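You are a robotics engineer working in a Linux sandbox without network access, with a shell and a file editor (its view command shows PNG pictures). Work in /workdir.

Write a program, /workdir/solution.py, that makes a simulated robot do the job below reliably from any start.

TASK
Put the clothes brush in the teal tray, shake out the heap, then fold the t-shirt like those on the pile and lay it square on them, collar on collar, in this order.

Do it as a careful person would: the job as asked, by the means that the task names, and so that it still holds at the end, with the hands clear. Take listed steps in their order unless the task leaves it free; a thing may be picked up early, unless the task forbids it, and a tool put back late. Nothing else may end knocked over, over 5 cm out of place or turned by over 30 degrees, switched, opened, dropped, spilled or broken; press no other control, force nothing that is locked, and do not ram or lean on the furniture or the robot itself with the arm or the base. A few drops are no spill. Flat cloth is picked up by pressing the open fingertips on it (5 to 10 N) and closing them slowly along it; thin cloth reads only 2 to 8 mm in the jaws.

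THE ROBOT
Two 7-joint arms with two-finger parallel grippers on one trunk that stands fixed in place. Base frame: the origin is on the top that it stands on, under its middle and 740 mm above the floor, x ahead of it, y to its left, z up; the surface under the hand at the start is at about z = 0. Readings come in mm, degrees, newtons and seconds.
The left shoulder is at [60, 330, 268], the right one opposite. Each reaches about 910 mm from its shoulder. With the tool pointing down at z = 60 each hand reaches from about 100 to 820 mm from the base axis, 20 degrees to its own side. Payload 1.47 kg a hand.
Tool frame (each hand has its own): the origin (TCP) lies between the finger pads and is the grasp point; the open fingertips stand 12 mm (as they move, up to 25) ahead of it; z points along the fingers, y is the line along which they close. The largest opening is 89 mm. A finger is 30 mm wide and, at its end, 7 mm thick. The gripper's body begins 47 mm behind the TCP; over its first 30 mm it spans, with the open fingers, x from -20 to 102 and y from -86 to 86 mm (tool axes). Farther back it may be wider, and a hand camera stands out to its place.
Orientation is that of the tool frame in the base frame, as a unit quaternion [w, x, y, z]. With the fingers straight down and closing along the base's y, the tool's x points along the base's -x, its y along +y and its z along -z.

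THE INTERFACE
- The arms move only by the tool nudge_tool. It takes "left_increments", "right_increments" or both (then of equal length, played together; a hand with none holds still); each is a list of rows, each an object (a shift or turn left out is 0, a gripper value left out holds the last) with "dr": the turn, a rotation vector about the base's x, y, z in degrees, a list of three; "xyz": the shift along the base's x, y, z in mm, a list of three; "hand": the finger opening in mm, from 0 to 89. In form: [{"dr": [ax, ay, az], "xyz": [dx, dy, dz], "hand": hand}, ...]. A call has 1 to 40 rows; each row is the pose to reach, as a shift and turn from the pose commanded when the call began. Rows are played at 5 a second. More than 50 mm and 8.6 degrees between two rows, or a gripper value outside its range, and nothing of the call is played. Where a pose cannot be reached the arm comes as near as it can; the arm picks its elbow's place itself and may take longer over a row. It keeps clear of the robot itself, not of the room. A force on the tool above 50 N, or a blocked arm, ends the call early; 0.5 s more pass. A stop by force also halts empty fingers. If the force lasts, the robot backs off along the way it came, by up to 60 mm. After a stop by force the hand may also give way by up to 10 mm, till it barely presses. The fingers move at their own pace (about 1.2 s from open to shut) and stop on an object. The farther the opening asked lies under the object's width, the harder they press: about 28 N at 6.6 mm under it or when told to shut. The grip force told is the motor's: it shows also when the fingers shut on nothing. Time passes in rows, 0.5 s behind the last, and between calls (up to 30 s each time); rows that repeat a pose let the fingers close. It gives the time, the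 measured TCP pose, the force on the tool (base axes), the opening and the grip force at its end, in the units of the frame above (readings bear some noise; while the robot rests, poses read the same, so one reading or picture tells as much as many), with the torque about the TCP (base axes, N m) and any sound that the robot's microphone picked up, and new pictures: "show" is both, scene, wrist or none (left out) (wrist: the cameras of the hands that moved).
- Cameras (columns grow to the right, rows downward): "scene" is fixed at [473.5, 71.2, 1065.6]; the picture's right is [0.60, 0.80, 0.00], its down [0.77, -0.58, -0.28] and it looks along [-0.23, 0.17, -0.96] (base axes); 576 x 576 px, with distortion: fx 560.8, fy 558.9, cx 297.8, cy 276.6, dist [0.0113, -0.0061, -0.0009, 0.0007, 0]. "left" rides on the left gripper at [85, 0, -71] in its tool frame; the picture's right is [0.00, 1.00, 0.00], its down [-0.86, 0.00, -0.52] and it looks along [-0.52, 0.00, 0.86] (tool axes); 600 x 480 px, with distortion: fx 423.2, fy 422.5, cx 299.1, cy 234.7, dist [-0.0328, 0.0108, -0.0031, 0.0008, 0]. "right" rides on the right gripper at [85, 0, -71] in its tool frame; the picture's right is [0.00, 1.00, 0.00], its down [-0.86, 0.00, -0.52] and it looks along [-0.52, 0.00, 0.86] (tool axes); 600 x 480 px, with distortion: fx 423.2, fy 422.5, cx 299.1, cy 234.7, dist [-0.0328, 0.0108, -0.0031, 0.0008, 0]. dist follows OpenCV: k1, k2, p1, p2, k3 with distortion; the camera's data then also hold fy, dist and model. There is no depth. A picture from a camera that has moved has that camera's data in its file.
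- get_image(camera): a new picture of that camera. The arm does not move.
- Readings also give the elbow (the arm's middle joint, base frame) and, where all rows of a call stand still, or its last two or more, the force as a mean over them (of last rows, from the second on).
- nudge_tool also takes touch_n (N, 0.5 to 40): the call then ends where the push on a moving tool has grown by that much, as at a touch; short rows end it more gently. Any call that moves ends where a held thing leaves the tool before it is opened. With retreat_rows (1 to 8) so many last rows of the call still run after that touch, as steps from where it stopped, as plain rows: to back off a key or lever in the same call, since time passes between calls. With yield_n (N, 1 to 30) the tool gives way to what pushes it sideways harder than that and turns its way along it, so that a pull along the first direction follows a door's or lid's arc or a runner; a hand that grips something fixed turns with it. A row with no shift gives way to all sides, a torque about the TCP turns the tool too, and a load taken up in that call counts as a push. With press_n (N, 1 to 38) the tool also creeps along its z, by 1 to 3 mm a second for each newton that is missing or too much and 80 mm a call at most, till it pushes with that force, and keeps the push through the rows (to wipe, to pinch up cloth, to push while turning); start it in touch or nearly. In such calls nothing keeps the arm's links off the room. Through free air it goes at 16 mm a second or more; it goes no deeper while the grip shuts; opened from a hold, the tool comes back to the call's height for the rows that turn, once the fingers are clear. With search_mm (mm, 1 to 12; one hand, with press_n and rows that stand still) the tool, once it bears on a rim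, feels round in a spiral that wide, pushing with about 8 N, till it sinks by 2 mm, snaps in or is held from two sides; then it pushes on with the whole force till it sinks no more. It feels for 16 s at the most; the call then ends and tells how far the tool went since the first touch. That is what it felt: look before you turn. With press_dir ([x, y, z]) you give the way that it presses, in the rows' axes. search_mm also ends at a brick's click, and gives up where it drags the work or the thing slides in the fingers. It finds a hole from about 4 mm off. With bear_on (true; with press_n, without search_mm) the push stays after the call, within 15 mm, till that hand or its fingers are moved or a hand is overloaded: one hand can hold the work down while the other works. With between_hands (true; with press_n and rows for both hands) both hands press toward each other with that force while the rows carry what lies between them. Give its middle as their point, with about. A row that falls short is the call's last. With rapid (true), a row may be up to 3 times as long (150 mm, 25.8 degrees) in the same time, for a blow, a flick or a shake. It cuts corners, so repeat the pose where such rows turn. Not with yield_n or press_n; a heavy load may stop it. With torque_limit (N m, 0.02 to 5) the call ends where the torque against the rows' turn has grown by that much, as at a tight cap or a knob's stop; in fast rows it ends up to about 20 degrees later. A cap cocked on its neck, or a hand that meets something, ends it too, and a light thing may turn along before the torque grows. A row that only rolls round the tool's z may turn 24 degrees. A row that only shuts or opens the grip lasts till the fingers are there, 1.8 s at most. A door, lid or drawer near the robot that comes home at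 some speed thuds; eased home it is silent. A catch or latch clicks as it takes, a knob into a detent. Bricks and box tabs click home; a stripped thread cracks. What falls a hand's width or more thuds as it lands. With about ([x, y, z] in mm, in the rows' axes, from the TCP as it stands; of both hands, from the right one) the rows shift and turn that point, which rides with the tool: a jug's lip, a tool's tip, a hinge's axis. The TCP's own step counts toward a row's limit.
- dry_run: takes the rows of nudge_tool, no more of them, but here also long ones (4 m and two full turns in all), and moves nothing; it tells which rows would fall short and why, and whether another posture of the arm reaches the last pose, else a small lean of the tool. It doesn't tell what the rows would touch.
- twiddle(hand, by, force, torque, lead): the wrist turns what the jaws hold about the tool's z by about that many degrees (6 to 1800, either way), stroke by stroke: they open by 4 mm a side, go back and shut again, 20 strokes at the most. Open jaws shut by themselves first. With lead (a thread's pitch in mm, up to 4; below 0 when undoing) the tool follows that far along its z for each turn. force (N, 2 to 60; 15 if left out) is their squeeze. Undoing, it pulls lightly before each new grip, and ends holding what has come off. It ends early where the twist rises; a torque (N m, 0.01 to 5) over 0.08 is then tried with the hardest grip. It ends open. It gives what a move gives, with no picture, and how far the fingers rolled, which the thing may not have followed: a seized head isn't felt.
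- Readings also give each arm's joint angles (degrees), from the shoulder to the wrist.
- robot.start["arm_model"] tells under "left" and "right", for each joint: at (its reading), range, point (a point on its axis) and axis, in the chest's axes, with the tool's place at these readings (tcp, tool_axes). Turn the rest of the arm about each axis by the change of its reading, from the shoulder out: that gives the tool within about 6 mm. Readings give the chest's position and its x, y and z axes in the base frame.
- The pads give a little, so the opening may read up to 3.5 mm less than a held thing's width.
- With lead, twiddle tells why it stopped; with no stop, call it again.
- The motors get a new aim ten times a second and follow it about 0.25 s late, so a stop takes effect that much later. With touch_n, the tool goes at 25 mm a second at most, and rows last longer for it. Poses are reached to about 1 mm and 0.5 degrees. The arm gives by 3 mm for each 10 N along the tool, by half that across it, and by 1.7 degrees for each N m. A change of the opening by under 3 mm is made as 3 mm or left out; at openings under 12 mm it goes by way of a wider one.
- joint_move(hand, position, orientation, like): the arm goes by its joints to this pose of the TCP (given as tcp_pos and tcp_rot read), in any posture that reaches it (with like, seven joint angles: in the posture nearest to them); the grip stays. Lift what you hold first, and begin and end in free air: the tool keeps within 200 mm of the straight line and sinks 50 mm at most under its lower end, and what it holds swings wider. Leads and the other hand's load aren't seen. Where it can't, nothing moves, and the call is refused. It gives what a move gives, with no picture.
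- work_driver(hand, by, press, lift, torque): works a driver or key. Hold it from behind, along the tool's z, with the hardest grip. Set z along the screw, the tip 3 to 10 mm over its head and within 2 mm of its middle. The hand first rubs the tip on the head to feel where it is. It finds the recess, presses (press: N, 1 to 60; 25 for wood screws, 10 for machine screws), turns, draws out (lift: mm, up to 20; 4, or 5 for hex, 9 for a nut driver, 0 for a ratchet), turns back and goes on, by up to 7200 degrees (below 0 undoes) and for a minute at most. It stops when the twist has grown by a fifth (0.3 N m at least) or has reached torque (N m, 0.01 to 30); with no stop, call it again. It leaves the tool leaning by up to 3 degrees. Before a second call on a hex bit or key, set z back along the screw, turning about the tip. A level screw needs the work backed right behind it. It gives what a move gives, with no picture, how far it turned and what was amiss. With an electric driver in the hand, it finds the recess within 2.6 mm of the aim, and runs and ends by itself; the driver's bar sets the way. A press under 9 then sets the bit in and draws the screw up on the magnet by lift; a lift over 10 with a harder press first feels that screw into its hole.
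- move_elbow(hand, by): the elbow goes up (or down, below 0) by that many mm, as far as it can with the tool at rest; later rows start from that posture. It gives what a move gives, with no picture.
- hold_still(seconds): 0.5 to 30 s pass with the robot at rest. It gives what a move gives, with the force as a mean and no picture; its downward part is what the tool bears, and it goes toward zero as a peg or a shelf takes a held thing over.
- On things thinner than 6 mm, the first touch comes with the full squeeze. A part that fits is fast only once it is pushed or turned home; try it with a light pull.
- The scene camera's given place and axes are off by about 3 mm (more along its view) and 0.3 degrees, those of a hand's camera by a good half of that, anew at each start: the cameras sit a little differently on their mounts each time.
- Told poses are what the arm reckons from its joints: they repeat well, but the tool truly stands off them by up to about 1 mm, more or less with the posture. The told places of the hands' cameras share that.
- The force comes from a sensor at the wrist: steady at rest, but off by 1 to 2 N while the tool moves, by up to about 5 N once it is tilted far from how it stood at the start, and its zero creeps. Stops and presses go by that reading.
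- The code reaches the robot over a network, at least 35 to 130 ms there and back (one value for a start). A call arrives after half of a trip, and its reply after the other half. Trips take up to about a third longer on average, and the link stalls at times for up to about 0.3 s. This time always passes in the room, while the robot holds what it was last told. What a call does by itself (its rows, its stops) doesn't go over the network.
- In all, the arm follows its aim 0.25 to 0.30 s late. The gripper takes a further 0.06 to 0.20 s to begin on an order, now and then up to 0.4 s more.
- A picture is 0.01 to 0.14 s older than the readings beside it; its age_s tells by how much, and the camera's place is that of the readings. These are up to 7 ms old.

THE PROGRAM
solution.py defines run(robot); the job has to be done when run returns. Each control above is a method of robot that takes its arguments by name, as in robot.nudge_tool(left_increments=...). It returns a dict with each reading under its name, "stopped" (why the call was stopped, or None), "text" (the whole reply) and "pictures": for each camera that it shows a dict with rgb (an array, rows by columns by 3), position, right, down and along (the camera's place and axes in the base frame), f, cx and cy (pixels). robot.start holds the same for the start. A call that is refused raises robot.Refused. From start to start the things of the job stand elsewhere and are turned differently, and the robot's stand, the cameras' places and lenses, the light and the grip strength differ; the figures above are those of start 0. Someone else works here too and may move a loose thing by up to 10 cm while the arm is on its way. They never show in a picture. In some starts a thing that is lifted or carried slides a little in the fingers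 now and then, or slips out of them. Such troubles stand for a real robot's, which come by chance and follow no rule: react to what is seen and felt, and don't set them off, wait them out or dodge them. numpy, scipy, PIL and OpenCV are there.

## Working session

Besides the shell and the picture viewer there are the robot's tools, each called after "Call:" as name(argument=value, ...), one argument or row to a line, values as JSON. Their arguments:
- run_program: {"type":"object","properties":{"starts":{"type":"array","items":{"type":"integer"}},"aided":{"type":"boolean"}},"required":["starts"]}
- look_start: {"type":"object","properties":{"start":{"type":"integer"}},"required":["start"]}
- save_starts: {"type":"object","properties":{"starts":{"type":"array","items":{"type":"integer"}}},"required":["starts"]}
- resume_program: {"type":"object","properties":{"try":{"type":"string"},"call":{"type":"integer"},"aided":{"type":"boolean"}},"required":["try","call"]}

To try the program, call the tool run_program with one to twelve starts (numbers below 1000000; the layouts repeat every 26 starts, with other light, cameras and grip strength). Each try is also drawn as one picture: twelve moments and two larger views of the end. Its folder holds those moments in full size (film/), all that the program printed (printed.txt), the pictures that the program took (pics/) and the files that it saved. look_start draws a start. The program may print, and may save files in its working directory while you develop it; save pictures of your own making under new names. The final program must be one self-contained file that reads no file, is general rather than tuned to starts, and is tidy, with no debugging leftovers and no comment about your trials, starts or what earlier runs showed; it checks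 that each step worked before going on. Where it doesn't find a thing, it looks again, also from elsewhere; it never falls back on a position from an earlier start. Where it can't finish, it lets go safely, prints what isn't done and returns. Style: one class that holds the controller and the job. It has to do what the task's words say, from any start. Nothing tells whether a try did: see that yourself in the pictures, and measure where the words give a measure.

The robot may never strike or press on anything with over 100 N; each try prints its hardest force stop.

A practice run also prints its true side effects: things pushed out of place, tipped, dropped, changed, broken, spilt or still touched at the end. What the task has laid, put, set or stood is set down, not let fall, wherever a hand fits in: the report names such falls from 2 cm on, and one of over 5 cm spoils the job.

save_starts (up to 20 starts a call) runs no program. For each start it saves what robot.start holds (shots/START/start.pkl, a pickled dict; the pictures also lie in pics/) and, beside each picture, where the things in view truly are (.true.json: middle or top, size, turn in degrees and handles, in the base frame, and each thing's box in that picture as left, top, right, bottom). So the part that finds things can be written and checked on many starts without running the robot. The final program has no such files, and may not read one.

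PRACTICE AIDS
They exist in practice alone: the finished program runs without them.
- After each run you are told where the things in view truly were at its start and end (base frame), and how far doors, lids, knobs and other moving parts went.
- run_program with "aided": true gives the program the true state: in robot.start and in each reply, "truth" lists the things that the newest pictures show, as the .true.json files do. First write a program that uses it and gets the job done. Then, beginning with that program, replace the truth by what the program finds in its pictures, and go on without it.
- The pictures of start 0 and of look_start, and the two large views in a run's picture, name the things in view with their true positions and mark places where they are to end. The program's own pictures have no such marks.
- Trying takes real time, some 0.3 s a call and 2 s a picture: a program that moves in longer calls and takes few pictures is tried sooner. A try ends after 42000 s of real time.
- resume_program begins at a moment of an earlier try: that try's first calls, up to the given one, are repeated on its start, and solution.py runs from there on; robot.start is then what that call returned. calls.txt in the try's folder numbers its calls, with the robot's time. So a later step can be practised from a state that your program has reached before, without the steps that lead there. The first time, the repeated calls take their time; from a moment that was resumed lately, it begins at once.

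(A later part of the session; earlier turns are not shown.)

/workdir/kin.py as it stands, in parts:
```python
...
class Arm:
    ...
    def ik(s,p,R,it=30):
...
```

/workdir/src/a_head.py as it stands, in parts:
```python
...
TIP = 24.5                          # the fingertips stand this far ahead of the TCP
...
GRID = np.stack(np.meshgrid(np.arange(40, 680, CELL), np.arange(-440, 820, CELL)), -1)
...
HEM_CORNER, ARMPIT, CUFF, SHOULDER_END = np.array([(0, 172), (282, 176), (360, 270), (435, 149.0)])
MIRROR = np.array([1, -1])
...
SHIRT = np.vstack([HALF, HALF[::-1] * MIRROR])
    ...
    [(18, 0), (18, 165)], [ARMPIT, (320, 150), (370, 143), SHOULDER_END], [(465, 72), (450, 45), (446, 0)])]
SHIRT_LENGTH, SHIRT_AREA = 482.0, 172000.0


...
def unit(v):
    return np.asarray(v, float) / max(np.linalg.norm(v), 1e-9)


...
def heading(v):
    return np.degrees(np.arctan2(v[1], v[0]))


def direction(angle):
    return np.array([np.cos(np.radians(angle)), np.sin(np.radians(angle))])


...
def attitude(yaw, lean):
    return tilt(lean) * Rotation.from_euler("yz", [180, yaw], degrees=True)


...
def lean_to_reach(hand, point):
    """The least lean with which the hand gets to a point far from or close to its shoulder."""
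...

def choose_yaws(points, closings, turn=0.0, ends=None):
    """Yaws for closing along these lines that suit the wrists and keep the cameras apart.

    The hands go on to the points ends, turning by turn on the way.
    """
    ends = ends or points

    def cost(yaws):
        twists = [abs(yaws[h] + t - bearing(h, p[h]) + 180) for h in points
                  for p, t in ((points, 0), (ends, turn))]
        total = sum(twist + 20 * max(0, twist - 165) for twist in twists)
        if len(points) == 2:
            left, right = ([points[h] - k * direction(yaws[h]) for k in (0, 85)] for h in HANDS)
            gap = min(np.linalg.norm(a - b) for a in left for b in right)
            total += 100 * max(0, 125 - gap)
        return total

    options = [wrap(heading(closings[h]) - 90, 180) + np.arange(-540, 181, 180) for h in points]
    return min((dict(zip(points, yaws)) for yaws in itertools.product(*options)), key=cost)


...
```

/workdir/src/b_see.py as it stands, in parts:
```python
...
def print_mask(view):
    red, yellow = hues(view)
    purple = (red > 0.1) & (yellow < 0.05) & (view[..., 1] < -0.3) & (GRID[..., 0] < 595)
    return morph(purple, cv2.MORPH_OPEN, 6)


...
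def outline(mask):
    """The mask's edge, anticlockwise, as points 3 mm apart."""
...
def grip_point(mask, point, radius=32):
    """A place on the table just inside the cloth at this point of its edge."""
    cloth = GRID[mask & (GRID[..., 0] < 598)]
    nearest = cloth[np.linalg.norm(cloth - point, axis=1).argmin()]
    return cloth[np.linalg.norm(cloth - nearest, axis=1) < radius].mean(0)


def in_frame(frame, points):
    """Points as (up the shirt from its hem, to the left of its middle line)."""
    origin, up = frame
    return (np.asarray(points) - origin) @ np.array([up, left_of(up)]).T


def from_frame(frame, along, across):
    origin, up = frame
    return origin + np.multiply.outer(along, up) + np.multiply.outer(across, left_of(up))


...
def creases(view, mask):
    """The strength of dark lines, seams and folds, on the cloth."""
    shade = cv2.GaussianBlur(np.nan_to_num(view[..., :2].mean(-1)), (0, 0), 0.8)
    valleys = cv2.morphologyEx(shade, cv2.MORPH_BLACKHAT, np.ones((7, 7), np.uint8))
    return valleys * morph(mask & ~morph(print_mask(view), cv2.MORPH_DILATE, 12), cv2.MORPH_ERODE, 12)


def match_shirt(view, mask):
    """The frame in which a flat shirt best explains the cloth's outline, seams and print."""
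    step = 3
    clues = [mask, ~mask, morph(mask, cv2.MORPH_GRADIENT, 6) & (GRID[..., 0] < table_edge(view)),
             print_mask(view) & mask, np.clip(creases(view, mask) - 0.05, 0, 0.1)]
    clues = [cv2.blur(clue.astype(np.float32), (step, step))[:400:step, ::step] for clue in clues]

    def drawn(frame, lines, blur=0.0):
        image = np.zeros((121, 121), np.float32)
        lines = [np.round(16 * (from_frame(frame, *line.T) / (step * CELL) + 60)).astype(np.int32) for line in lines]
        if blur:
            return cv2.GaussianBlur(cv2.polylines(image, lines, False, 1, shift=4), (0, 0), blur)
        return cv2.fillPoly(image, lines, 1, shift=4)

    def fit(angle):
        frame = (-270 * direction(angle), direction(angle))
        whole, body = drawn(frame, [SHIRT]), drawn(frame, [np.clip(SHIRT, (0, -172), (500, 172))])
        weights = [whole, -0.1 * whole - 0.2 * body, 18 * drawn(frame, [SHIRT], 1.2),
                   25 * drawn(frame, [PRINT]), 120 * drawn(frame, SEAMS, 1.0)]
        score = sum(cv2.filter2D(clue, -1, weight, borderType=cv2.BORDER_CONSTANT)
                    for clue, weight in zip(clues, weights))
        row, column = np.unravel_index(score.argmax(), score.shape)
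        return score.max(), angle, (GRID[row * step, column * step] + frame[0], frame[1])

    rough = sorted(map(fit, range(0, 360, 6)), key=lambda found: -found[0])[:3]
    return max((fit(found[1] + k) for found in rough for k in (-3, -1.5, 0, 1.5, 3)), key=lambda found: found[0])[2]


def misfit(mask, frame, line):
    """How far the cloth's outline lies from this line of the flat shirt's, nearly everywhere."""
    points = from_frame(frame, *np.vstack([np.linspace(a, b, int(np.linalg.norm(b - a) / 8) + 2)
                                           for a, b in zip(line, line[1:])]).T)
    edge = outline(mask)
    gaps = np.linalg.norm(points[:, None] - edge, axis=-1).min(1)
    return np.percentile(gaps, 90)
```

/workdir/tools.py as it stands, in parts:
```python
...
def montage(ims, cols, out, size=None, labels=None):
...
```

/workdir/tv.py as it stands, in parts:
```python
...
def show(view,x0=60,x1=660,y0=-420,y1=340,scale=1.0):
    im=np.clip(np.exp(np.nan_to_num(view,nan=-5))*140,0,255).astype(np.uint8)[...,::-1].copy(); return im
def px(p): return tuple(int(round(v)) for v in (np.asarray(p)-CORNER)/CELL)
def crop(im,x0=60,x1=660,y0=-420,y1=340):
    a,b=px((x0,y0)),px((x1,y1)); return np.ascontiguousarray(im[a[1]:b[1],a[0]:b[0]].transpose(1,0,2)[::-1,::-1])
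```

```bash
cd /workdir && cat runs/008_start6/log.txt | cut -c1-220 && ls runs/008_start6 | head -80 && nproc && free -g
```

```text
#0 0/0 variant tilt across True 45 sleeves False edge True | l [401,508,316] o88.8 Fz0.0 r [387,60,299] o88.8 Fz0.0
#15 30/99 state v01 edge None None | l [369,260,490] o88.8 Fz0.0 r [370,-300,490] o88.8 Fz0.0
#16 34/221 pressed | l [369,260,490] o88.8 Fz0.1 r [477,64,11] o47.6 Fz15.9
#17 38/587 pinched | l [369,260,490] o88.8 Fz-0.3 r [472,63,110] o8.1 Fz-0.5
#18 45/913 tail v02 | l [370,209,395] o88.8 Fz0.1 r [390,-319,191] o7.2 Fz-0.6
#19 49/1069 pressed | l [412,-112,1] o45.2 Fz2.8 r [390,-319,191] o7.2 Fz-0.5
#20 56/1416 pinched | l [412,-112,111] o4.4 Fz0.0 r [390,-319,191] o7.2 Fz-0.6
#21 64/1782 tail v03 | l [391,279,191] o4.0 Fz-0.3 r [370,-250,395] o88.8 Fz-0.2
#22 68/1902 pressed | l [391,279,191] o4.0 Fz-0.3 r [482,-104,1] o44.9 Fz2.5
#23 73/2103 pinched | l [391,279,191] o4.0 Fz-0.3 r [481,-104,109] o4.4 Fz-0.4
#24 76/2203 stretch 403 0.4 | l [401,181,491] o4.0 Fz-0.7 r [400,-221,490] o4.4 Fz-0.6
#25 77/2231 stretch 433 0.4 | l [400,196,491] o4.0 Fz-0.4 r [400,-236,490] o4.4 Fz-0.7
#26 78/2264 stretch 463 0.5 | l [401,211,490] o4.0 Fz-0.2 r [400,-250,490] o4.4 Fz-0.5
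#27 79/2293 stretch 481 0.8 | l [401,220,491] o4.0 Fz-0.3 r [400,-260,490] o4.4 Fz-0.5
#28 80/2326 stretch 499 1.2 | l [401,229,491] o4.0 Fz-0.3 r [400,-268,489] o4.4 Fz-0.6
#29 80/2359 stretch 517 1.8 | l [400,238,490] o4.0 Fz-0.5 r [400,-277,490] o4.4 Fz-0.6
#32 93/2693 state v04 edge 384 0.016 | l [371,260,491] o88.8 Fz0.0 r [371,-299,490] o88.4 Fz0.0
#33 97/2725 pressed | l [582,-125,2] o45.2 Fz3.0 r [243,-246,2] o46.0 Fz8.9
#34 107/3089 pinched | l [399,160,490] o3.6 Fz-0.4 r [400,-201,489] o4.4 Fz-0.2
#34 107/3089 stretch 361 0.1 | l [399,160,490] o3.6 Fz-0.4 r [400,-201,489] o4.4 Fz-0.2
#35 108/3118 stretch 391 1.0 | l [400,176,489] o3.6 Fz-0.4 r [400,-216,490] o4.4 Fz-0.3
#36 108/3148 stretch 409 2.0 | l [400,184,490] o3.6 Fz-0.2 r [400,-224,490] o4.4 Fz-0.4
#39 121/3468 state v05 hem 326 0.065 | l [369,260,490] o88.8 Fz0.0 r [369,-300,490] o88.4 Fz0.0
#39 121/3468 hem known True face up False 2 | l [369,260,490] o88.8 Fz0.0 r [369,-300,490] o88.4 Fz0.0
#40 124/3493 pressed | l [210,-202,1] o45.6 Fz3.8 r [498,-286,1] o45.6 Fz2.5
#41 133/3864 pinched | l [400,130,490] o3.2 Fz-0.7 r [400,-170,490] o4.8 Fz-0.5
#41 133/3864 stretch 301 0.3 | l [400,130,490] o3.2 Fz-0.7 r [400,-170,490] o4.8 Fz-0.5
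#42 134/3890 stretch 331 1.6 | l [401,144,490] o3.2 Fz-0.5 r [400,-185,491] o4.8 Fz-0.7
#43 135/3916 stretch 349 3.6 | l [401,153,490] o3.2 Fz-0.6 r [400,-194,490] o4.8 Fz-0.4
#46 148/4233 state v06 hem 340 0.016 | l [370,260,490] o88.8 Fz0.0 r [370,-300,490] o88.8 Fz0.0
#46 148/4233 open? ([131,9] [1,0.01]) [344,342,340,340,342,342,340,340,374,394,418] 480.96962666835435 | l [370,260,490] o88.8 Fz0.0 r [370,-300,490] o88.8 Fz0.0
#47 152/4272 pressed | l [146,173,2] o46.0 Fz6.6 r [499,226,5] o46.0 Fz7.0
#48 156/4458 pinched | l [146,61,10] o3.6 Fz1.0 r [500,39,11] o4.4 Fz2.3
#50 160/4539 side v07 ([131,9] [1,0.01]) | l [370,260,489] o88.8 Fz0.0 r [369,-300,490] o88.4 Fz0.0
#51 164/4572 pressed | l [519,-192,3] o45.6 Fz5.0 r [173,-147,2] o45.6 Fz3.9
#52 167/4734 pinched | l [517,-20,12] o4.4 Fz2.5 r [171,-51,10] o3.6 Fz0.8
#54 172/4823 side v08 ([131,9] [1,0.01]) | l [370,260,490] o88.4 Fz0.0 r [370,-300,490] o88.4 Fz0.0
#55 175/4861 pressed | l [123,81,4] o45.6 Fz3.4 r [133,-62,4] o45.6 Fz3.1
#56 182/5144 pinched | l [609,87,20] o5.2 Fz0.9 r [603,-57,21] o5.2 Fz0.7
#59 189/5274 packet v09 ([131,9] [1,0.01]) | l [370,260,491] o88.8 Fz0.0 r [370,-300,490] o88.4 Fz0.0
#63 194/5415 pressed | l [621,91,-3] o50.8 Fz4.6 r [623,-59,-3] o50.4 Fz4.3
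#64 199/5627 pinched | l [416,89,272] o4.4 Fz-0.3 r [418,-62,273] o4.4 Fz-0.2
#64 199/5627 lifted | l [416,89,272] o4.4 Fz-0.3 r [418,-62,273] o4.4 Fz-0.2
#67 203/5840 above | l [509,539,283] o4.4 Fz-0.1 r [527,390,282] o4.0 Fz-0.4
#70 206/6013 down | l [297,512,68] o4.8 Fz1.0 r [316,363,68] o4.0 Fz0.9
#75 213/6122 final v10 ([382,447] [0.99,0.12]) | l [400,546,449] o88.8 Fz0.0 r [370,-101,350] o88.8 Fz0.1
calls.txt
f047_l.jpg
f047_r.jpg
f048_l.jpg
f048_r.jpg
f049_l.jpg
f049_r.jpg
f050_l.jpg
f050_r.jpg
f051_l.jpg
f051_r.jpg
f052_l.jpg
f052_r.jpg
f053_l.jpg
f053_r.jpg
f054_l.jpg
f054_r.jpg
f055_l.jpg
f055_r.jpg
f056_l.jpg
f056_r.jpg
f057_l.jpg
f057_r.jpg
f058_l.jpg
f059_l.jpg
f059_r.jpg
f060_l.jpg
f060_r.jpg
f061_l.jpg
f061_r.jpg
f062_l.jpg
f062_r.jpg
f063_l.jpg
f063_r.jpg
f064_l.jpg
f064_r.jpg
f067_l.jpg
f067_r.jpg
f070_l.jpg
f070_r.jpg
f073_l.jpg
f073_r.jpg
f074_r.jpg
f075_l.jpg
film
film.png
log.txt
n_above_left.png
n_above_scene.png
n_down_left.png
n_down_scene.png
n_lifted_left.png
n_lifted_scene.png
pics
printed.txt
solution.py
text.txt
v01.pkl
v02.pkl
v03.pkl
v04.pkl
v05.pkl
v06.pkl
v07.pkl
v08.pkl
v09.pkl
v10.pkl
2
               total        used        free      shared  buff/cache   available
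Mem:               3           0           3           0           0           3
Swap:              0           0           0
```

```bash
cd /workdir && python3 sv.py tmp/m.png 4 1.2 'state|side|pack|final' runs/008_start6 && cat tv.py
```

```text
8
import sys,glob,json,os,time; sys.path.insert(0,'/workdir')
exec(open('/workdir/src/a_head.py').read()+open('/workdir/src/b_see.py').read())
from tools import montage,loadpic,looks
def show(view,x0=60,x1=660,y0=-420,y1=340,scale=1.0):
    im=np.clip(np.exp(np.nan_to_num(view,nan=-5))*140,0,255).astype(np.uint8)[...,::-1].copy(); return im
def px(p): return tuple(int(round(v)) for v in (np.asarray(p)-CORNER)/CELL)
def crop(im,x0=60,x1=660,y0=-420,y1=340):
    a,b=px((x0,y0)),px((x1,y1)); return np.ascontiguousarray(im[a[1]:b[1],a[0]:b[0]].transpose(1,0,2)[::-1,::-1])
```

View /workdir/tmp/m.png

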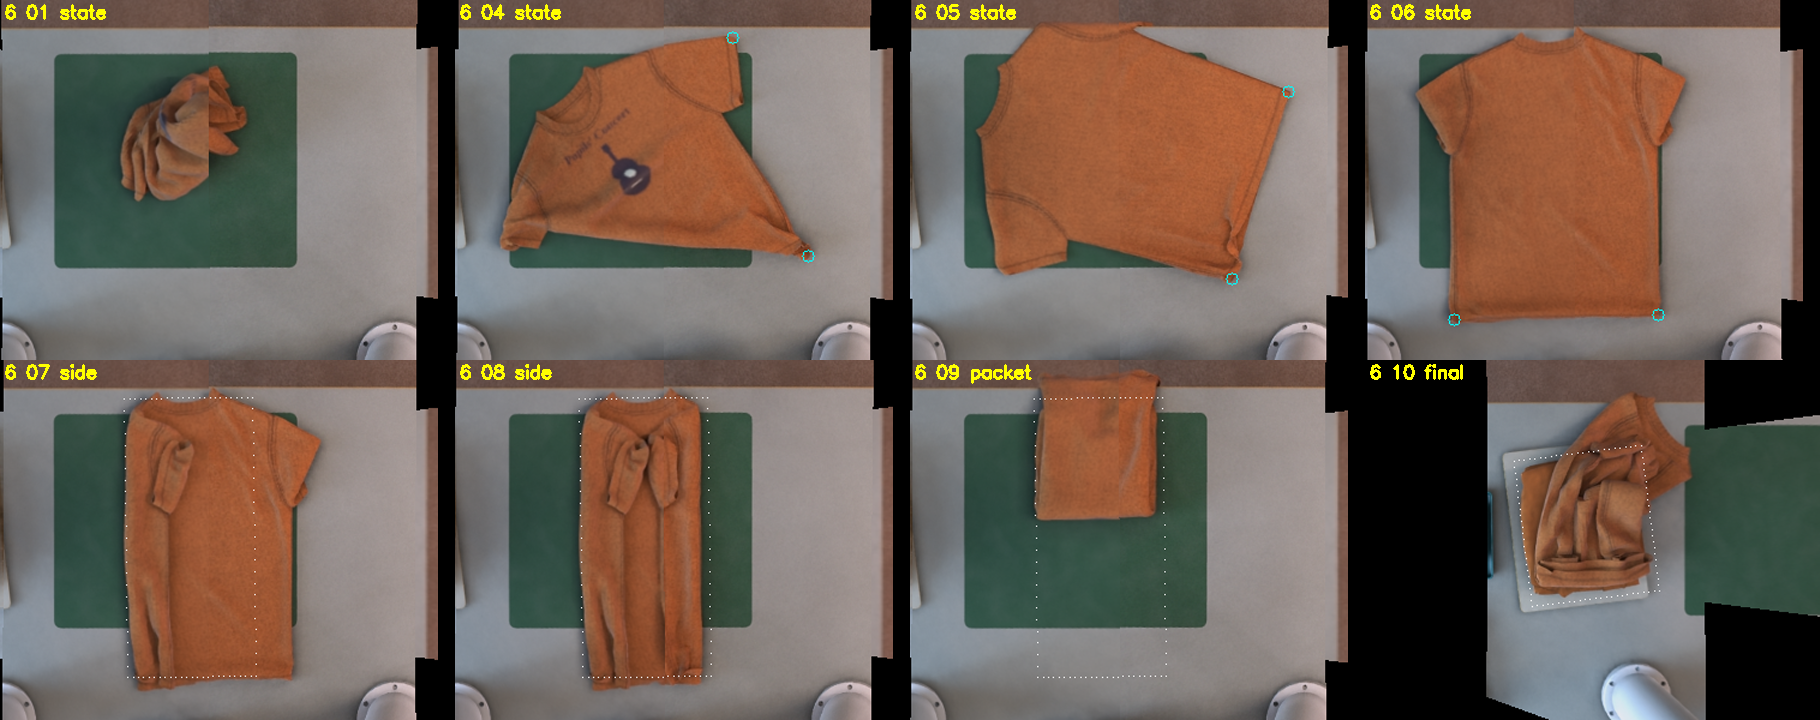

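```bash
cd /workdir && cat kin.py fake.py && grep -n -i "short\|reach" runs/008_start*/text.txt | head -20
```

```text
"""offline arm model (development only)"""
import numpy as np, pickle
from scipy.spatial.transform import Rotation as Rot
def rv(a,t):
    K=np.array([[0,-a[2],a[1]],[a[2],0,-a[0]],[-a[1],a[0],0]]); return np.eye(3)+np.sin(t)*K+(1-np.cos(t))*K@K
class Arm:
    def __init__(s,m):
        s.at=np.radians(m['at']); s.lo,s.hi=np.radians(m['range']).T; s.P=np.array(m['point'])+[0,0,268]
        s.A=np.array(m['axis']); s.A/=np.linalg.norm(s.A,axis=1)[:,None]; s.tcp=np.array(m['tcp'])+[0,0,268]; s.R0=Rot.from_matrix(np.array(m['tool_axes']).T).as_matrix(); s.q=s.at.copy()
    def fk(s,q):
        R=np.eye(3); t=np.zeros(3); ps=[];ax=[]
        for i in range(7):
            ps.append(R@s.P[i]+t); ax.append(R@s.A[i]); M=rv(s.A[i],q[i]-s.at[i]); t=t+R@(s.P[i]-M@s.P[i]); R=R@M
        return R@s.tcp+t,R@s.R0,np.array(ps),np.array(ax)
    def ik(s,p,R,it=30):
        q=s.q.copy()
        for k in range(it):
            x,M,ps,ax=s.fk(q); e=np.r_[p-x,200*Rot.from_matrix(R@M.T).as_rotvec()]
            if np.linalg.norm(e)<0.3 and k>1: break
            J=np.r_[np.cross(ax,x-ps).T,200*ax.T]; Ji=J.T@np.linalg.inv(J@J.T+25*np.eye(6))
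            n=np.zeros(7); n[2]=-0.3*q[2]
            dq=Ji@e+(np.eye(7)-Ji@J)@n*(k<4); dq*=min(1,0.3/(np.abs(dq).max()+1e-9)); q=np.clip(q+dq,s.lo,s.hi)
        s.q=q; x,M,ps,ax=s.fk(q); s.pts=np.r_[ps[[1,3,5,6]],[x-47*M[:,2]],[x]]; s.cam=x+M@[85,0,-71]
        return x,M,np.linalg.norm(p-x),np.degrees(Rot.from_matrix(R@M.T).magnitude())
def gap(a,b):
    def smp(arm):
        P=[];r=[]
        for i,rad in enumerate([65,55,50,50,22]):
            for t in np.linspace(0,1,7): P.append(arm.pts[i]*(1-t)+arm.pts[i+1]*t); r.append(rad)
        P.append(arm.cam); r.append(25); return np.array(P),np.array(r)
    A,ra=smp(a);B,rb=smp(b); return (np.linalg.norm(A[:,None]-B[None],axis=2)-ra[:,None]-rb[None]).min()
"""kinematic stand-in for the robot: checks rows, reach and arm gaps (development only)"""
import numpy as np, pickle, json
from scipy.spatial.transform import Rotation as Rot
from kin import Arm, gap
class Fake:
    class Refused(Exception): pass
    def __init__(s,n=0,verbose=True):
        s.start=pickle.load(open(f'/workdir/shots/{n}/start.pkl','rb')); s.start['truth']=sum([json.load(open(f'/workdir/shots/{n}/pics/000_{c}.true.json'))['things'] for c in ('scene','left','right')],[])
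        s.arm={h:Arm(s.start['arm_model'][h]) for h in ('left','right')}; s.t=0; s.o={h:89. for h in s.arm}; s.n=0; s.verbose=verbose
        s.cmd={h:(np.array(s.start[h+'_tcp_pos']),np.diag([-1.,1,-1])) for h in s.arm}; s.now=dict(s.cmd)
        for h in s.arm: s.arm[h].ik(*s.cmd[h])
    def picture(s,c): return s.start['pictures']['scene']
    def step(s,dt): pass
    def reply(s,cams=()):
        r=dict(s.start); r['t']=s.t; r['pictures']={c:s.picture(c) for c in cams}; r['text']=''
        for h in s.arm:
            p,R=s.now[h]; x,y,z,w=Rot.from_matrix(R).as_quat(); r[h+'_tcp_pos']=p.tolist(); r[h+'_tcp_rot']=[w,x,y,z]; r[h+'_opening']=max(s.o[h],3.5); r[h+'_joint angles']=np.degrees(s.arm[h].q).tolist()
        return r
    def get_image(s,camera): s.t+=.1; s.n+=1; return s.reply([camera])
    def hold_still(s,seconds): s.t+=seconds; s.n+=1; return s.reply()
    def nudge_tool(s,left_increments=None,right_increments=None,show=None,rapid=False,**kw):
        rows={h:r for h,r in (('left',left_increments),('right',right_increments)) if r}; s.n+=1; json.dumps(rows)
        n=len(next(iter(rows.values()))); assert 1<=n<=40 and all(len(r)==n for r in rows.values()); c0=dict(s.cmd); k=3 if rapid else 1; g=1e9
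        for i in range(n):
            dt=.2; short=False
            for h,r in rows.items():
                p=c0[h][0]+r[i].get('xyz',[0,0,0]); R=Rot.from_rotvec(r[i].get('dr',[0,0,0]),degrees=True).as_matrix()@c0[h][1]
                d=np.linalg.norm(p-s.cmd[h][0]); a=np.degrees(Rot.from_matrix(R@s.cmd[h][1].T).magnitude())
                assert d<=50*k and a<=8.6*k,(s.n,i,h,d,a)
                s.cmd[h]=(p,R); x,M,e,ea=s.arm[h].ik(p,R); s.now[h]=(x,M)
                if 'hand' in r[i]:
                    assert 0<=r[i]['hand']<=89
                    if d<.01 and a<.01: dt=max(dt,1.8 if r[i]['hand']==0 else .4+abs(r[i]['hand']-s.o[h])/74)
                    s.o[h]=r[i]['hand']
                if e>3 or ea>2: print('  call',s.n,'row',i,h,'SHORT',p.round(),round(e),round(ea),np.degrees(s.arm[h].q).round()); short=True; s.cmd[h]=(x,M)
            g=min(g,gap(s.arm['left'],s.arm['right'])); s.t+=dt; s.step(dt)
            if short: break
        if g<15 and s.verbose: print('  call',s.n,'arm gap',round(g))
        s.t+=.6; s.step(.6)
        return s.reply({None:[],'none':[],'both':['scene',*rows],'scene':['scene'],'wrist':list(rows)}[show])
runs/008_start13/text.txt:1467:right hand out of reach, approached as far as the arm can: row 18 (row 18: the arm is stretched; short by 3.0 mm and 0.0 degrees)
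```

```bash
cd /workdir && cat > t5.py <<'E'
from tv import *
import pickle
from kin import Arm,gap
st=pickle.load(open('shots/0/start.pkl','rb'))
for x,y in ((600,85),(600,60),(575,85),(560,85),(620,85),(620,60),(600,160),(600,200)):
  out=[]
  for th in (15,20,25,30,35,40):
    a=Arm(st['arm_model']['left']); 
    for k in np.linspace(0,1,6):
        R=attitude(-90*k,np.array([-th*k,0.])); tip=np.array([400,300,300])*(1-k)+k*np.array([x,y,5]); p=tip-R.apply([0,0,TIP]); _,_,e,ea=a.ik(p,R.as_matrix(),60)
    out.append('%d:%.0f/%.0f(q4 %.0f q6 %.0f)'%(th,e,ea,*np.degrees(a.q[[3,5]])))
  print(x,y,*out)
print(np.array(st['arm_model']['left']['range']).tolist())
E
python3 t5.py; grep -n "truth\|table" runs/008_start6/printed.txt | head; python3 - <<'E'
import json
for n in range(0,26,5):
    t=json.load(open(f'/workdir/shots/{n}/pics/000_scene.true.json'))
    print(n,[ (x['name'],x.get('size')) for x in t['things']][:6])
E
```

```text
600 85 15:0/0(q4 75 q6 69) 20:0/0(q4 65 q6 78) 25:0/0(q4 51 q6 89) 30:3/0(q4 19 q6 108) 35:26/1(q4 36 q6 104) 40:42/1(q4 27 q6 111)
600 60 15:0/0(q4 71 q6 71) 20:0/0(q4 60 q6 80) 25:0/0(q4 44 q6 92) 30:12/0(q4 16 q6 109) 35:33/1(q4 33 q6 104) 40:41/3(q4 24 q6 110)
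575 85 15:0/0(q4 84 q6 65) 20:0/0(q4 75 q6 74) 25:0/0(q4 65 q6 82) 30:0/0(q4 52 q6 93) 35:0/0(q4 23 q6 110) 40:24/1(q4 36 q6 107)
560 85 15:0/0(q4 88 q6 63) 20:0/0(q4 80 q6 71) 25:0/0(q4 71 q6 79) 30:0/0(q4 61 q6 89) 35:0/0(q4 46 q6 99) 40:11/0(q4 10 q6 119)
620 85 15:0/0(q4 67 q6 73) 20:0/0(q4 54 q6 83) 25:0/0(q4 29 q6 99) 30:23/1(q4 37 q6 99) 35:41/1(q4 28 q6 107) 40:60/2(q4 18 q6 115)
620 60 15:0/0(q4 62 q6 75) 20:0/0(q4 47 q6 86) 25:10/1(q4 7 q6 108) 30:30/1(q4 34 q6 100) 35:44/2(q4 25 q6 107) 40:70/2(q4 13 q6 117)
600 160 15:0/0(q4 84 q6 66) 20:0/0(q4 75 q6 75) 25:0/0(q4 64 q6 84) 30:0/0(q4 50 q6 94) 35:5/0(q4 13 q6 115) 40:27/1(q4 34 q6 110)
600 200 15:0/0(q4 87 q6 65) 20:0/0(q4 78 q6 73) 25:0/0(q4 69 q6 82) 30:0/0(q4 56 q6 92) 35:0/0(q4 36 q6 106) 40:20/1(q4 37 q6 109)
[[-175.0, 175.0], [-116.0, 118.0], [-175.0, 175.0], [-3.0, 181.0], [-175.0, 175.0], [-95.0, 178.0], [-175.0, 175.0]]
0 [('clothes brush', [34.0, 110.0, 30.0]), ('teal tray', [68.0, 152.0]), ('orange t-shirt', None), ('folded orange t-shirt', [215.0, 244.0, 21.0]), ('folded orange t-shirt', [215.0, 244.0, 21.0]), ('shirt board', [240.0, 300.0, 9.0])]
5 [('clothes brush', [34.0, 110.0, 30.0]), ('teal tray', [68.0, 152.0]), ('orange t-shirt', None), ('folded orange t-shirt', [215.0, 244.0, 21.0]), ('folded orange t-shirt', [215.0, 244.0, 21.0]), ('shirt board', [240.0, 300.0, 9.0])]
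10 [('clothes brush', [34.0, 110.0, 30.0]), ('teal tray', [68.0, 152.0]), ('orange t-shirt', None), ('folded orange t-shirt', [215.0, 244.0, 21.0]), ('folded orange t-shirt', [215.0, 244.0, 21.0]), ('shirt board', [240.0, 300.0, 9.0])]
15 [('clothes brush', [34.0, 110.0, 30.0]), ('teal tray', [68.0, 152.0]), ('orange t-shirt', None), ('folded orange t-shirt', [215.0, 244.0, 21.0]), ('folded orange t-shirt', [215.0, 244.0, 21.0]), ('shirt board', [240.0, 300.0, 9.0])]
20 [('clothes brush', [34.0, 110.0, 30.0]), ('teal tray', [68.0, 152.0]), ('orange t-shirt', None), ('folded orange t-shirt', [215.0, 244.0, 21.0]), ('folded orange t-shirt', [215.0, 244.0, 21.0]), ('shirt board', [240.0, 300.0, 9.0])]
25 [('clothes brush', [34.0, 110.0, 30.0]), ('teal tray', [68.0, 152.0]), ('orange t-shirt', None), ('folded orange t-shirt', [215.0, 244.0, 21.0]), ('folded orange t-shirt', [215.0, 244.0, 21.0]), ('shirt board', [240.0, 300.0, 9.0])]
```

```bash
cd /workdir && python3 - <<'E'
import re
a=open('src/a_head.py').read()
a=a.replace('''SHIRT_LENGTH, SHIRT_AREA = 482.0, 172000.0
''','''HEM_LINE, SIDE_LINE = np.array([(50, 172), HEM_CORNER, (0, 0)]), np.array([(20, 172), (260, 176)])
SHOULDER_LINE, CUFF_LINE = np.array([(420, 173), SHOULDER_END, (455, 103)]), np.array([(330, 250), CUFF, (378, 241)])
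SHIRT_AREA = 172000.0
''')
a=a.replace('''def choose_yaws(''','''def level_line(hand, point, wish):
    """The closing line nearest to wish on which both fingertips touch, however the hand must lean."""
    lean = lean_to_reach(hand, np.r_[point, 0])
    lines = (direction(heading(wish) + turn) for turn in sorted(range(-90, 91, 3), key=abs))
    return next(line for line in lines if abs(line @ lean) < 4)


def choose_yaws(''')
open('src/a_head.py','w').write(a)
b=open('src/b_see.py').read()
i=b.index('def misfit(')
b=b[:i]+'''def dotted(line):
    """Points about 8 mm apart along a line."""
    return np.vstack([np.linspace(a, b, int(np.linalg.norm(b - a) / 8) + 2) for a, b in zip(line, line[1:])])


def refine(mask, frame):
    """The frame, shifted and turned a little to fit the outline where that is near the flat shirt's."""
    edge, model = outline(mask), dotted(SHIRT)
    for _ in range(25):
        gaps = np.linalg.norm(from_frame(frame, *model.T)[:, None] - edge, axis=-1)
        near = (gaps.min(1) < 9) & (edge[gaps.argmin(1), 0] < 600)
        if near.sum() < 50:
            break
        ours, seen = model[near], edge[gaps.argmin(1)[near]]
        spread = (ours - ours.mean(0)).T @ (seen - seen.mean(0))
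        up = unit([spread[0, 0] + spread[1, 1], spread[0, 1] - spread[1, 0]])
        frame = (from_frame((seen.mean(0), up), *-ours.mean(0)), up)
    return frame


def misfit(mask, frame, lines, sides=(1, -1)):
    """How far the cloth's outline lies, nearly everywhere, from these lines of the flat shirt's."""
    edge = outline(mask)
    dots = [from_frame(frame, *(dotted(line) * (1, side)).T) for line in lines for side in sides]
    return max(np.percentile(np.linalg.norm(points[:, None] - edge, axis=-1).min(1), 90) for points in dots)


def clear_edges(mask, frame):
    """The shirt's edges that two hands could hold: how doubtful each is, its name and its ends."""
    edges = [(1.5 * misfit(mask, frame, [HEM_LINE]), "hem", [HEM_CORNER, HEM_CORNER * MIRROR]),
             (8 + misfit(mask, frame, [SHOULDER_LINE]), "shoulders", [SHOULDER_END, SHOULDER_END * MIRROR])]
    for side in (1, -1):
        for doubt, line, end in ((35, CUFF_LINE, CUFF), (45, SHOULDER_LINE, SHOULDER_END)):
            edges.append((doubt + misfit(mask, frame, [SIDE_LINE, line], [side]), "side",
                          [HEM_CORNER * (1, side), end * (1, side)]))
    return [(doubt, name, [from_frame(frame, *end + 12 * unit(end - (240, 0))) for end in ends])
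            for doubt, name, ends in edges]


def shows_front(view, mask, frame):
    along, across = np.moveaxis(in_frame(frame, GRID), -1, 0)
    return (print_mask(view) & mask & (abs(along - 320) < 75) & (abs(across) < 50)).sum() > 40


def roughness(view, mask, frame):
    """How creased the spread shirt's body and hem are; a smooth one stays under 1."""
    along, across = np.moveaxis(in_frame(frame, GRID), -1, 0)
    lines = creases(view, mask)
    body = (abs(across) < 135) & (along > 30) & (along < 430)
    hem = (abs(across) < 172) & (along > 0) & (along < 80)
    return max((lines[body] > 0.15).mean() / 0.012, (lines[hem] > 0.2).mean() / 0.03)
'''
b=b.replace('''    return max((fit(found[1] + k) for found in rough for k in (-3, -1.5, 0, 1.5, 3)), key=lambda found: found[0])[2]
''','''    fine = (fit(found[1] + turn) for found in rough for turn in (-3, -1.5, 0, 1.5, 3))
    return refine(mask, max(fine, key=lambda found: found[0])[2])
''')
open('src/b_see.py','w').write(b)
E
cat > tfit.py <<'E'
from tv import *
import pickle,re
ims=[];lab=[]
for d in sys.argv[2:]:
    for f in sorted(glob.glob(d+'/v*.pkl'))[1:]:
        v=pickle.load(open(f,'rb'))
        if v['what']!='state': continue
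        view=v['view'].astype(np.float32); t=time.time(); mask=v['mask']
        frame=match_shirt(view,mask); 
        im=show(view); cv2.polylines(im,[np.array([px(p) for p in from_frame(frame,*SHIRT.T)],np.int32)],True,(255,255,0),1)
        name='%s %s'%(d.split('start')[-1],f[-6:-4])
        E=sorted(clear_edges(mask,frame),key=lambda e:e[0]); t=time.time()-t
        for p in E[0][2]: cv2.circle(im,px(grip_point(mask,p)),6,(0,255,255),2)
        print('%-6s'%name,' '.join('%s %.0f'%(e[1][:3],e[0]) for e in E[:3]),'| front',int(shows_front(view,mask,frame)),'fit %.0f rough %.1f'%(misfit(mask,frame,[HEM_LINE,SIDE_LINE,SHOULDER_LINE]),roughness(view,mask,frame)),'up %.1f'%heading(frame[1]),frame[0].round(),'%.1fs'%t)
        ims.append(cv2.resize(crop(im,y0=-400,y1=330),None,fx=.85,fy=.85,interpolation=cv2.INTER_AREA)); lab.append(name)
montage(ims,6,sys.argv[1],labels=lab)
E
python3 tfit.py tmp/m1.png runs/008_start*
```

```text
0 04   sho 46 sid 46 sid 55 | front 1 fit 302 rough 1.7 up 54.1 [  91. -192.] 0.8s
0 05   sho 13 sid 64 sid 64 | front 1 fit 97 rough 1.5 up 74.8 [ 353. -281.] 0.8s
0 06   sho 48 sid 62 sid 62 | front 1 fit 53 rough 0.5 up 162.0 [625. -69.] 0.8s
0 07   sho 17 sid 42 sid 53 | front 0 fit 96 rough 1.6 up 13.0 [ 77. -10.] 0.7s
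1 04   hem 44 sid 76 sid 82 | front 1 fit 185 rough 1.8 up 112.5 [ 389. -179.] 0.7s
1 05   hem 3 sho 38 sid 65 | front 0 fit 30 rough 0.7 up -90.5 [388. 213.] 0.7s
1 06   hem 10 sho 18 sid 51 | front 0 fit 10 rough 0.4 up -0.2 [124.   6.] 0.7s
11 04  sid 42 sid 51 sho 208 | front 0 fit 261 rough 1.7 up -79.3 [117. 216.] 0.7s
11 05  sho 11 sid 89 sid 99 | front 1 fit 129 rough 2.8 up -54.0 [234. 219.] 0.7s
11 06  sid 48 sid 54 sho 71 | front 0 fit 63 rough 0.4 up 162.4 [633. -49.] 0.7s
13 04  sho 13 sid 46 sid 56 | front 1 fit 242 rough 0.6 up 35.6 [ 115. -131.] 0.7s
13 05  sho 15 sid 47 hem 48 | front 0 fit 32 rough 0.9 up 75.1 [ 356. -257.] 0.7s
13 06  sho 13 hem 37 sid 41 | front 0 fit 25 rough 1.9 up 4.3 [122.  -5.] 0.7s
2 04   sho 18 sid 59 sid 69 | front 1 fit 241 rough 2.5 up -43.9 [131. 169.] 0.7s
2 05   sho 34 sid 71 sid 84 | front 0 fit 57 rough 0.1 up 69.3 [ 325. -216.] 0.7s
2 06   sho 36 hem 58 sid 62 | front 0 fit 39 rough 0.6 up 161.4 [556. -50.] 0.7s
3 04   hem 10 sid 51 sid 89 | front 0 fit 103 rough 1.5 up -179.1 [604.  14.] 0.7s
3 05   sho 16 sid 51 sid 53 | front 1 fit 41 rough 0.5 up 87.6 [ 383. -231.] 0.7s
3 06   sho 13 sid 51 sid 65 | front 0 fit 62 rough 1.3 up 4.5 [82. -6.] 0.7s
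4 04   sid 99 sho 151 hem 153 | front 1 fit 143 rough 2.5 up -171.0 [493.  76.] 0.6s
4 05   hem 29 sid 93 sid 100 | front 0 fit 99 rough 2.8 up -83.2 [349. 166.] 0.7s
4 06   hem 12 sid 49 sid 74 | front 0 fit 77 rough 2.3 up -77.1 [264. 195.] 0.7s
4 07   hem 9 sho 15 sid 49 | front 0 fit 7 rough 0.0 up 0.7 [129.  -1.] 0.7s
5 04   sid 66 sid 67 hem 123 | front 0 fit 182 rough 2.5 up -104.9 [337. 217.] 0.7s
5 05   sho 71 hem 71 sid 80 | front 0 fit 98 rough 2.1 up 87.0 [ 362. -211.] 0.7s
5 06   hem 80 sid 89 sid 91 | front 0 fit 92 rough 2.0 up 3.3 [129.  19.] 0.7s
5 07   hem 71 sho 81 sid 100 | front 0 fit 81 rough 1.0 up 3.1 [125.  26.] 0.7s
6 04   sho 10 sid 88 sid 98 | front 1 fit 205 rough 0.8 up 43.7 [ 157. -184.] 0.7s
6 05   hem 11 sho 23 sid 43 | front 0 fit 15 rough 0.6 up 72.2 [ 347. -256.] 0.7s
6 06   hem 9 sho 13 sid 50 | front 0 fit 6 rough 0.0 up 0.8 [127.   8.] 0.7s
7 04   sid 75 sid 84 sho 108 | front 0 fit 161 rough 2.1 up -82.5 [249. 213.] 0.7s
7 05   sid 53 sid 53 hem 62 | front 0 fit 141 rough 1.5 up -155.5 [598.   5.] 0.7s
7 06   sho 44 sid 81 sid 81 | front 1 fit 69 rough 3.1 up 99.2 [ 418. -248.] 0.7s
7 07   sho 47 hem 59 sid 84 | front 0 fit 39 rough 0.6 up -1.1 [135.  23.] 0.7s
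9 04   sho 11 sid 45 sid 55 | front 0 fit 229 rough 0.3 up -40.8 [134. 170.] 0.7s
9 05   sho 18 sid 90 sid 100 | front 1 fit 104 rough 1.7 up -63.7 [285. 233.] 0.7s
9 06   sid 45 sho 52 sid 58 | front 0 fit 60 rough 0.0 up 159.9 [628. -68.] 0.7s
```

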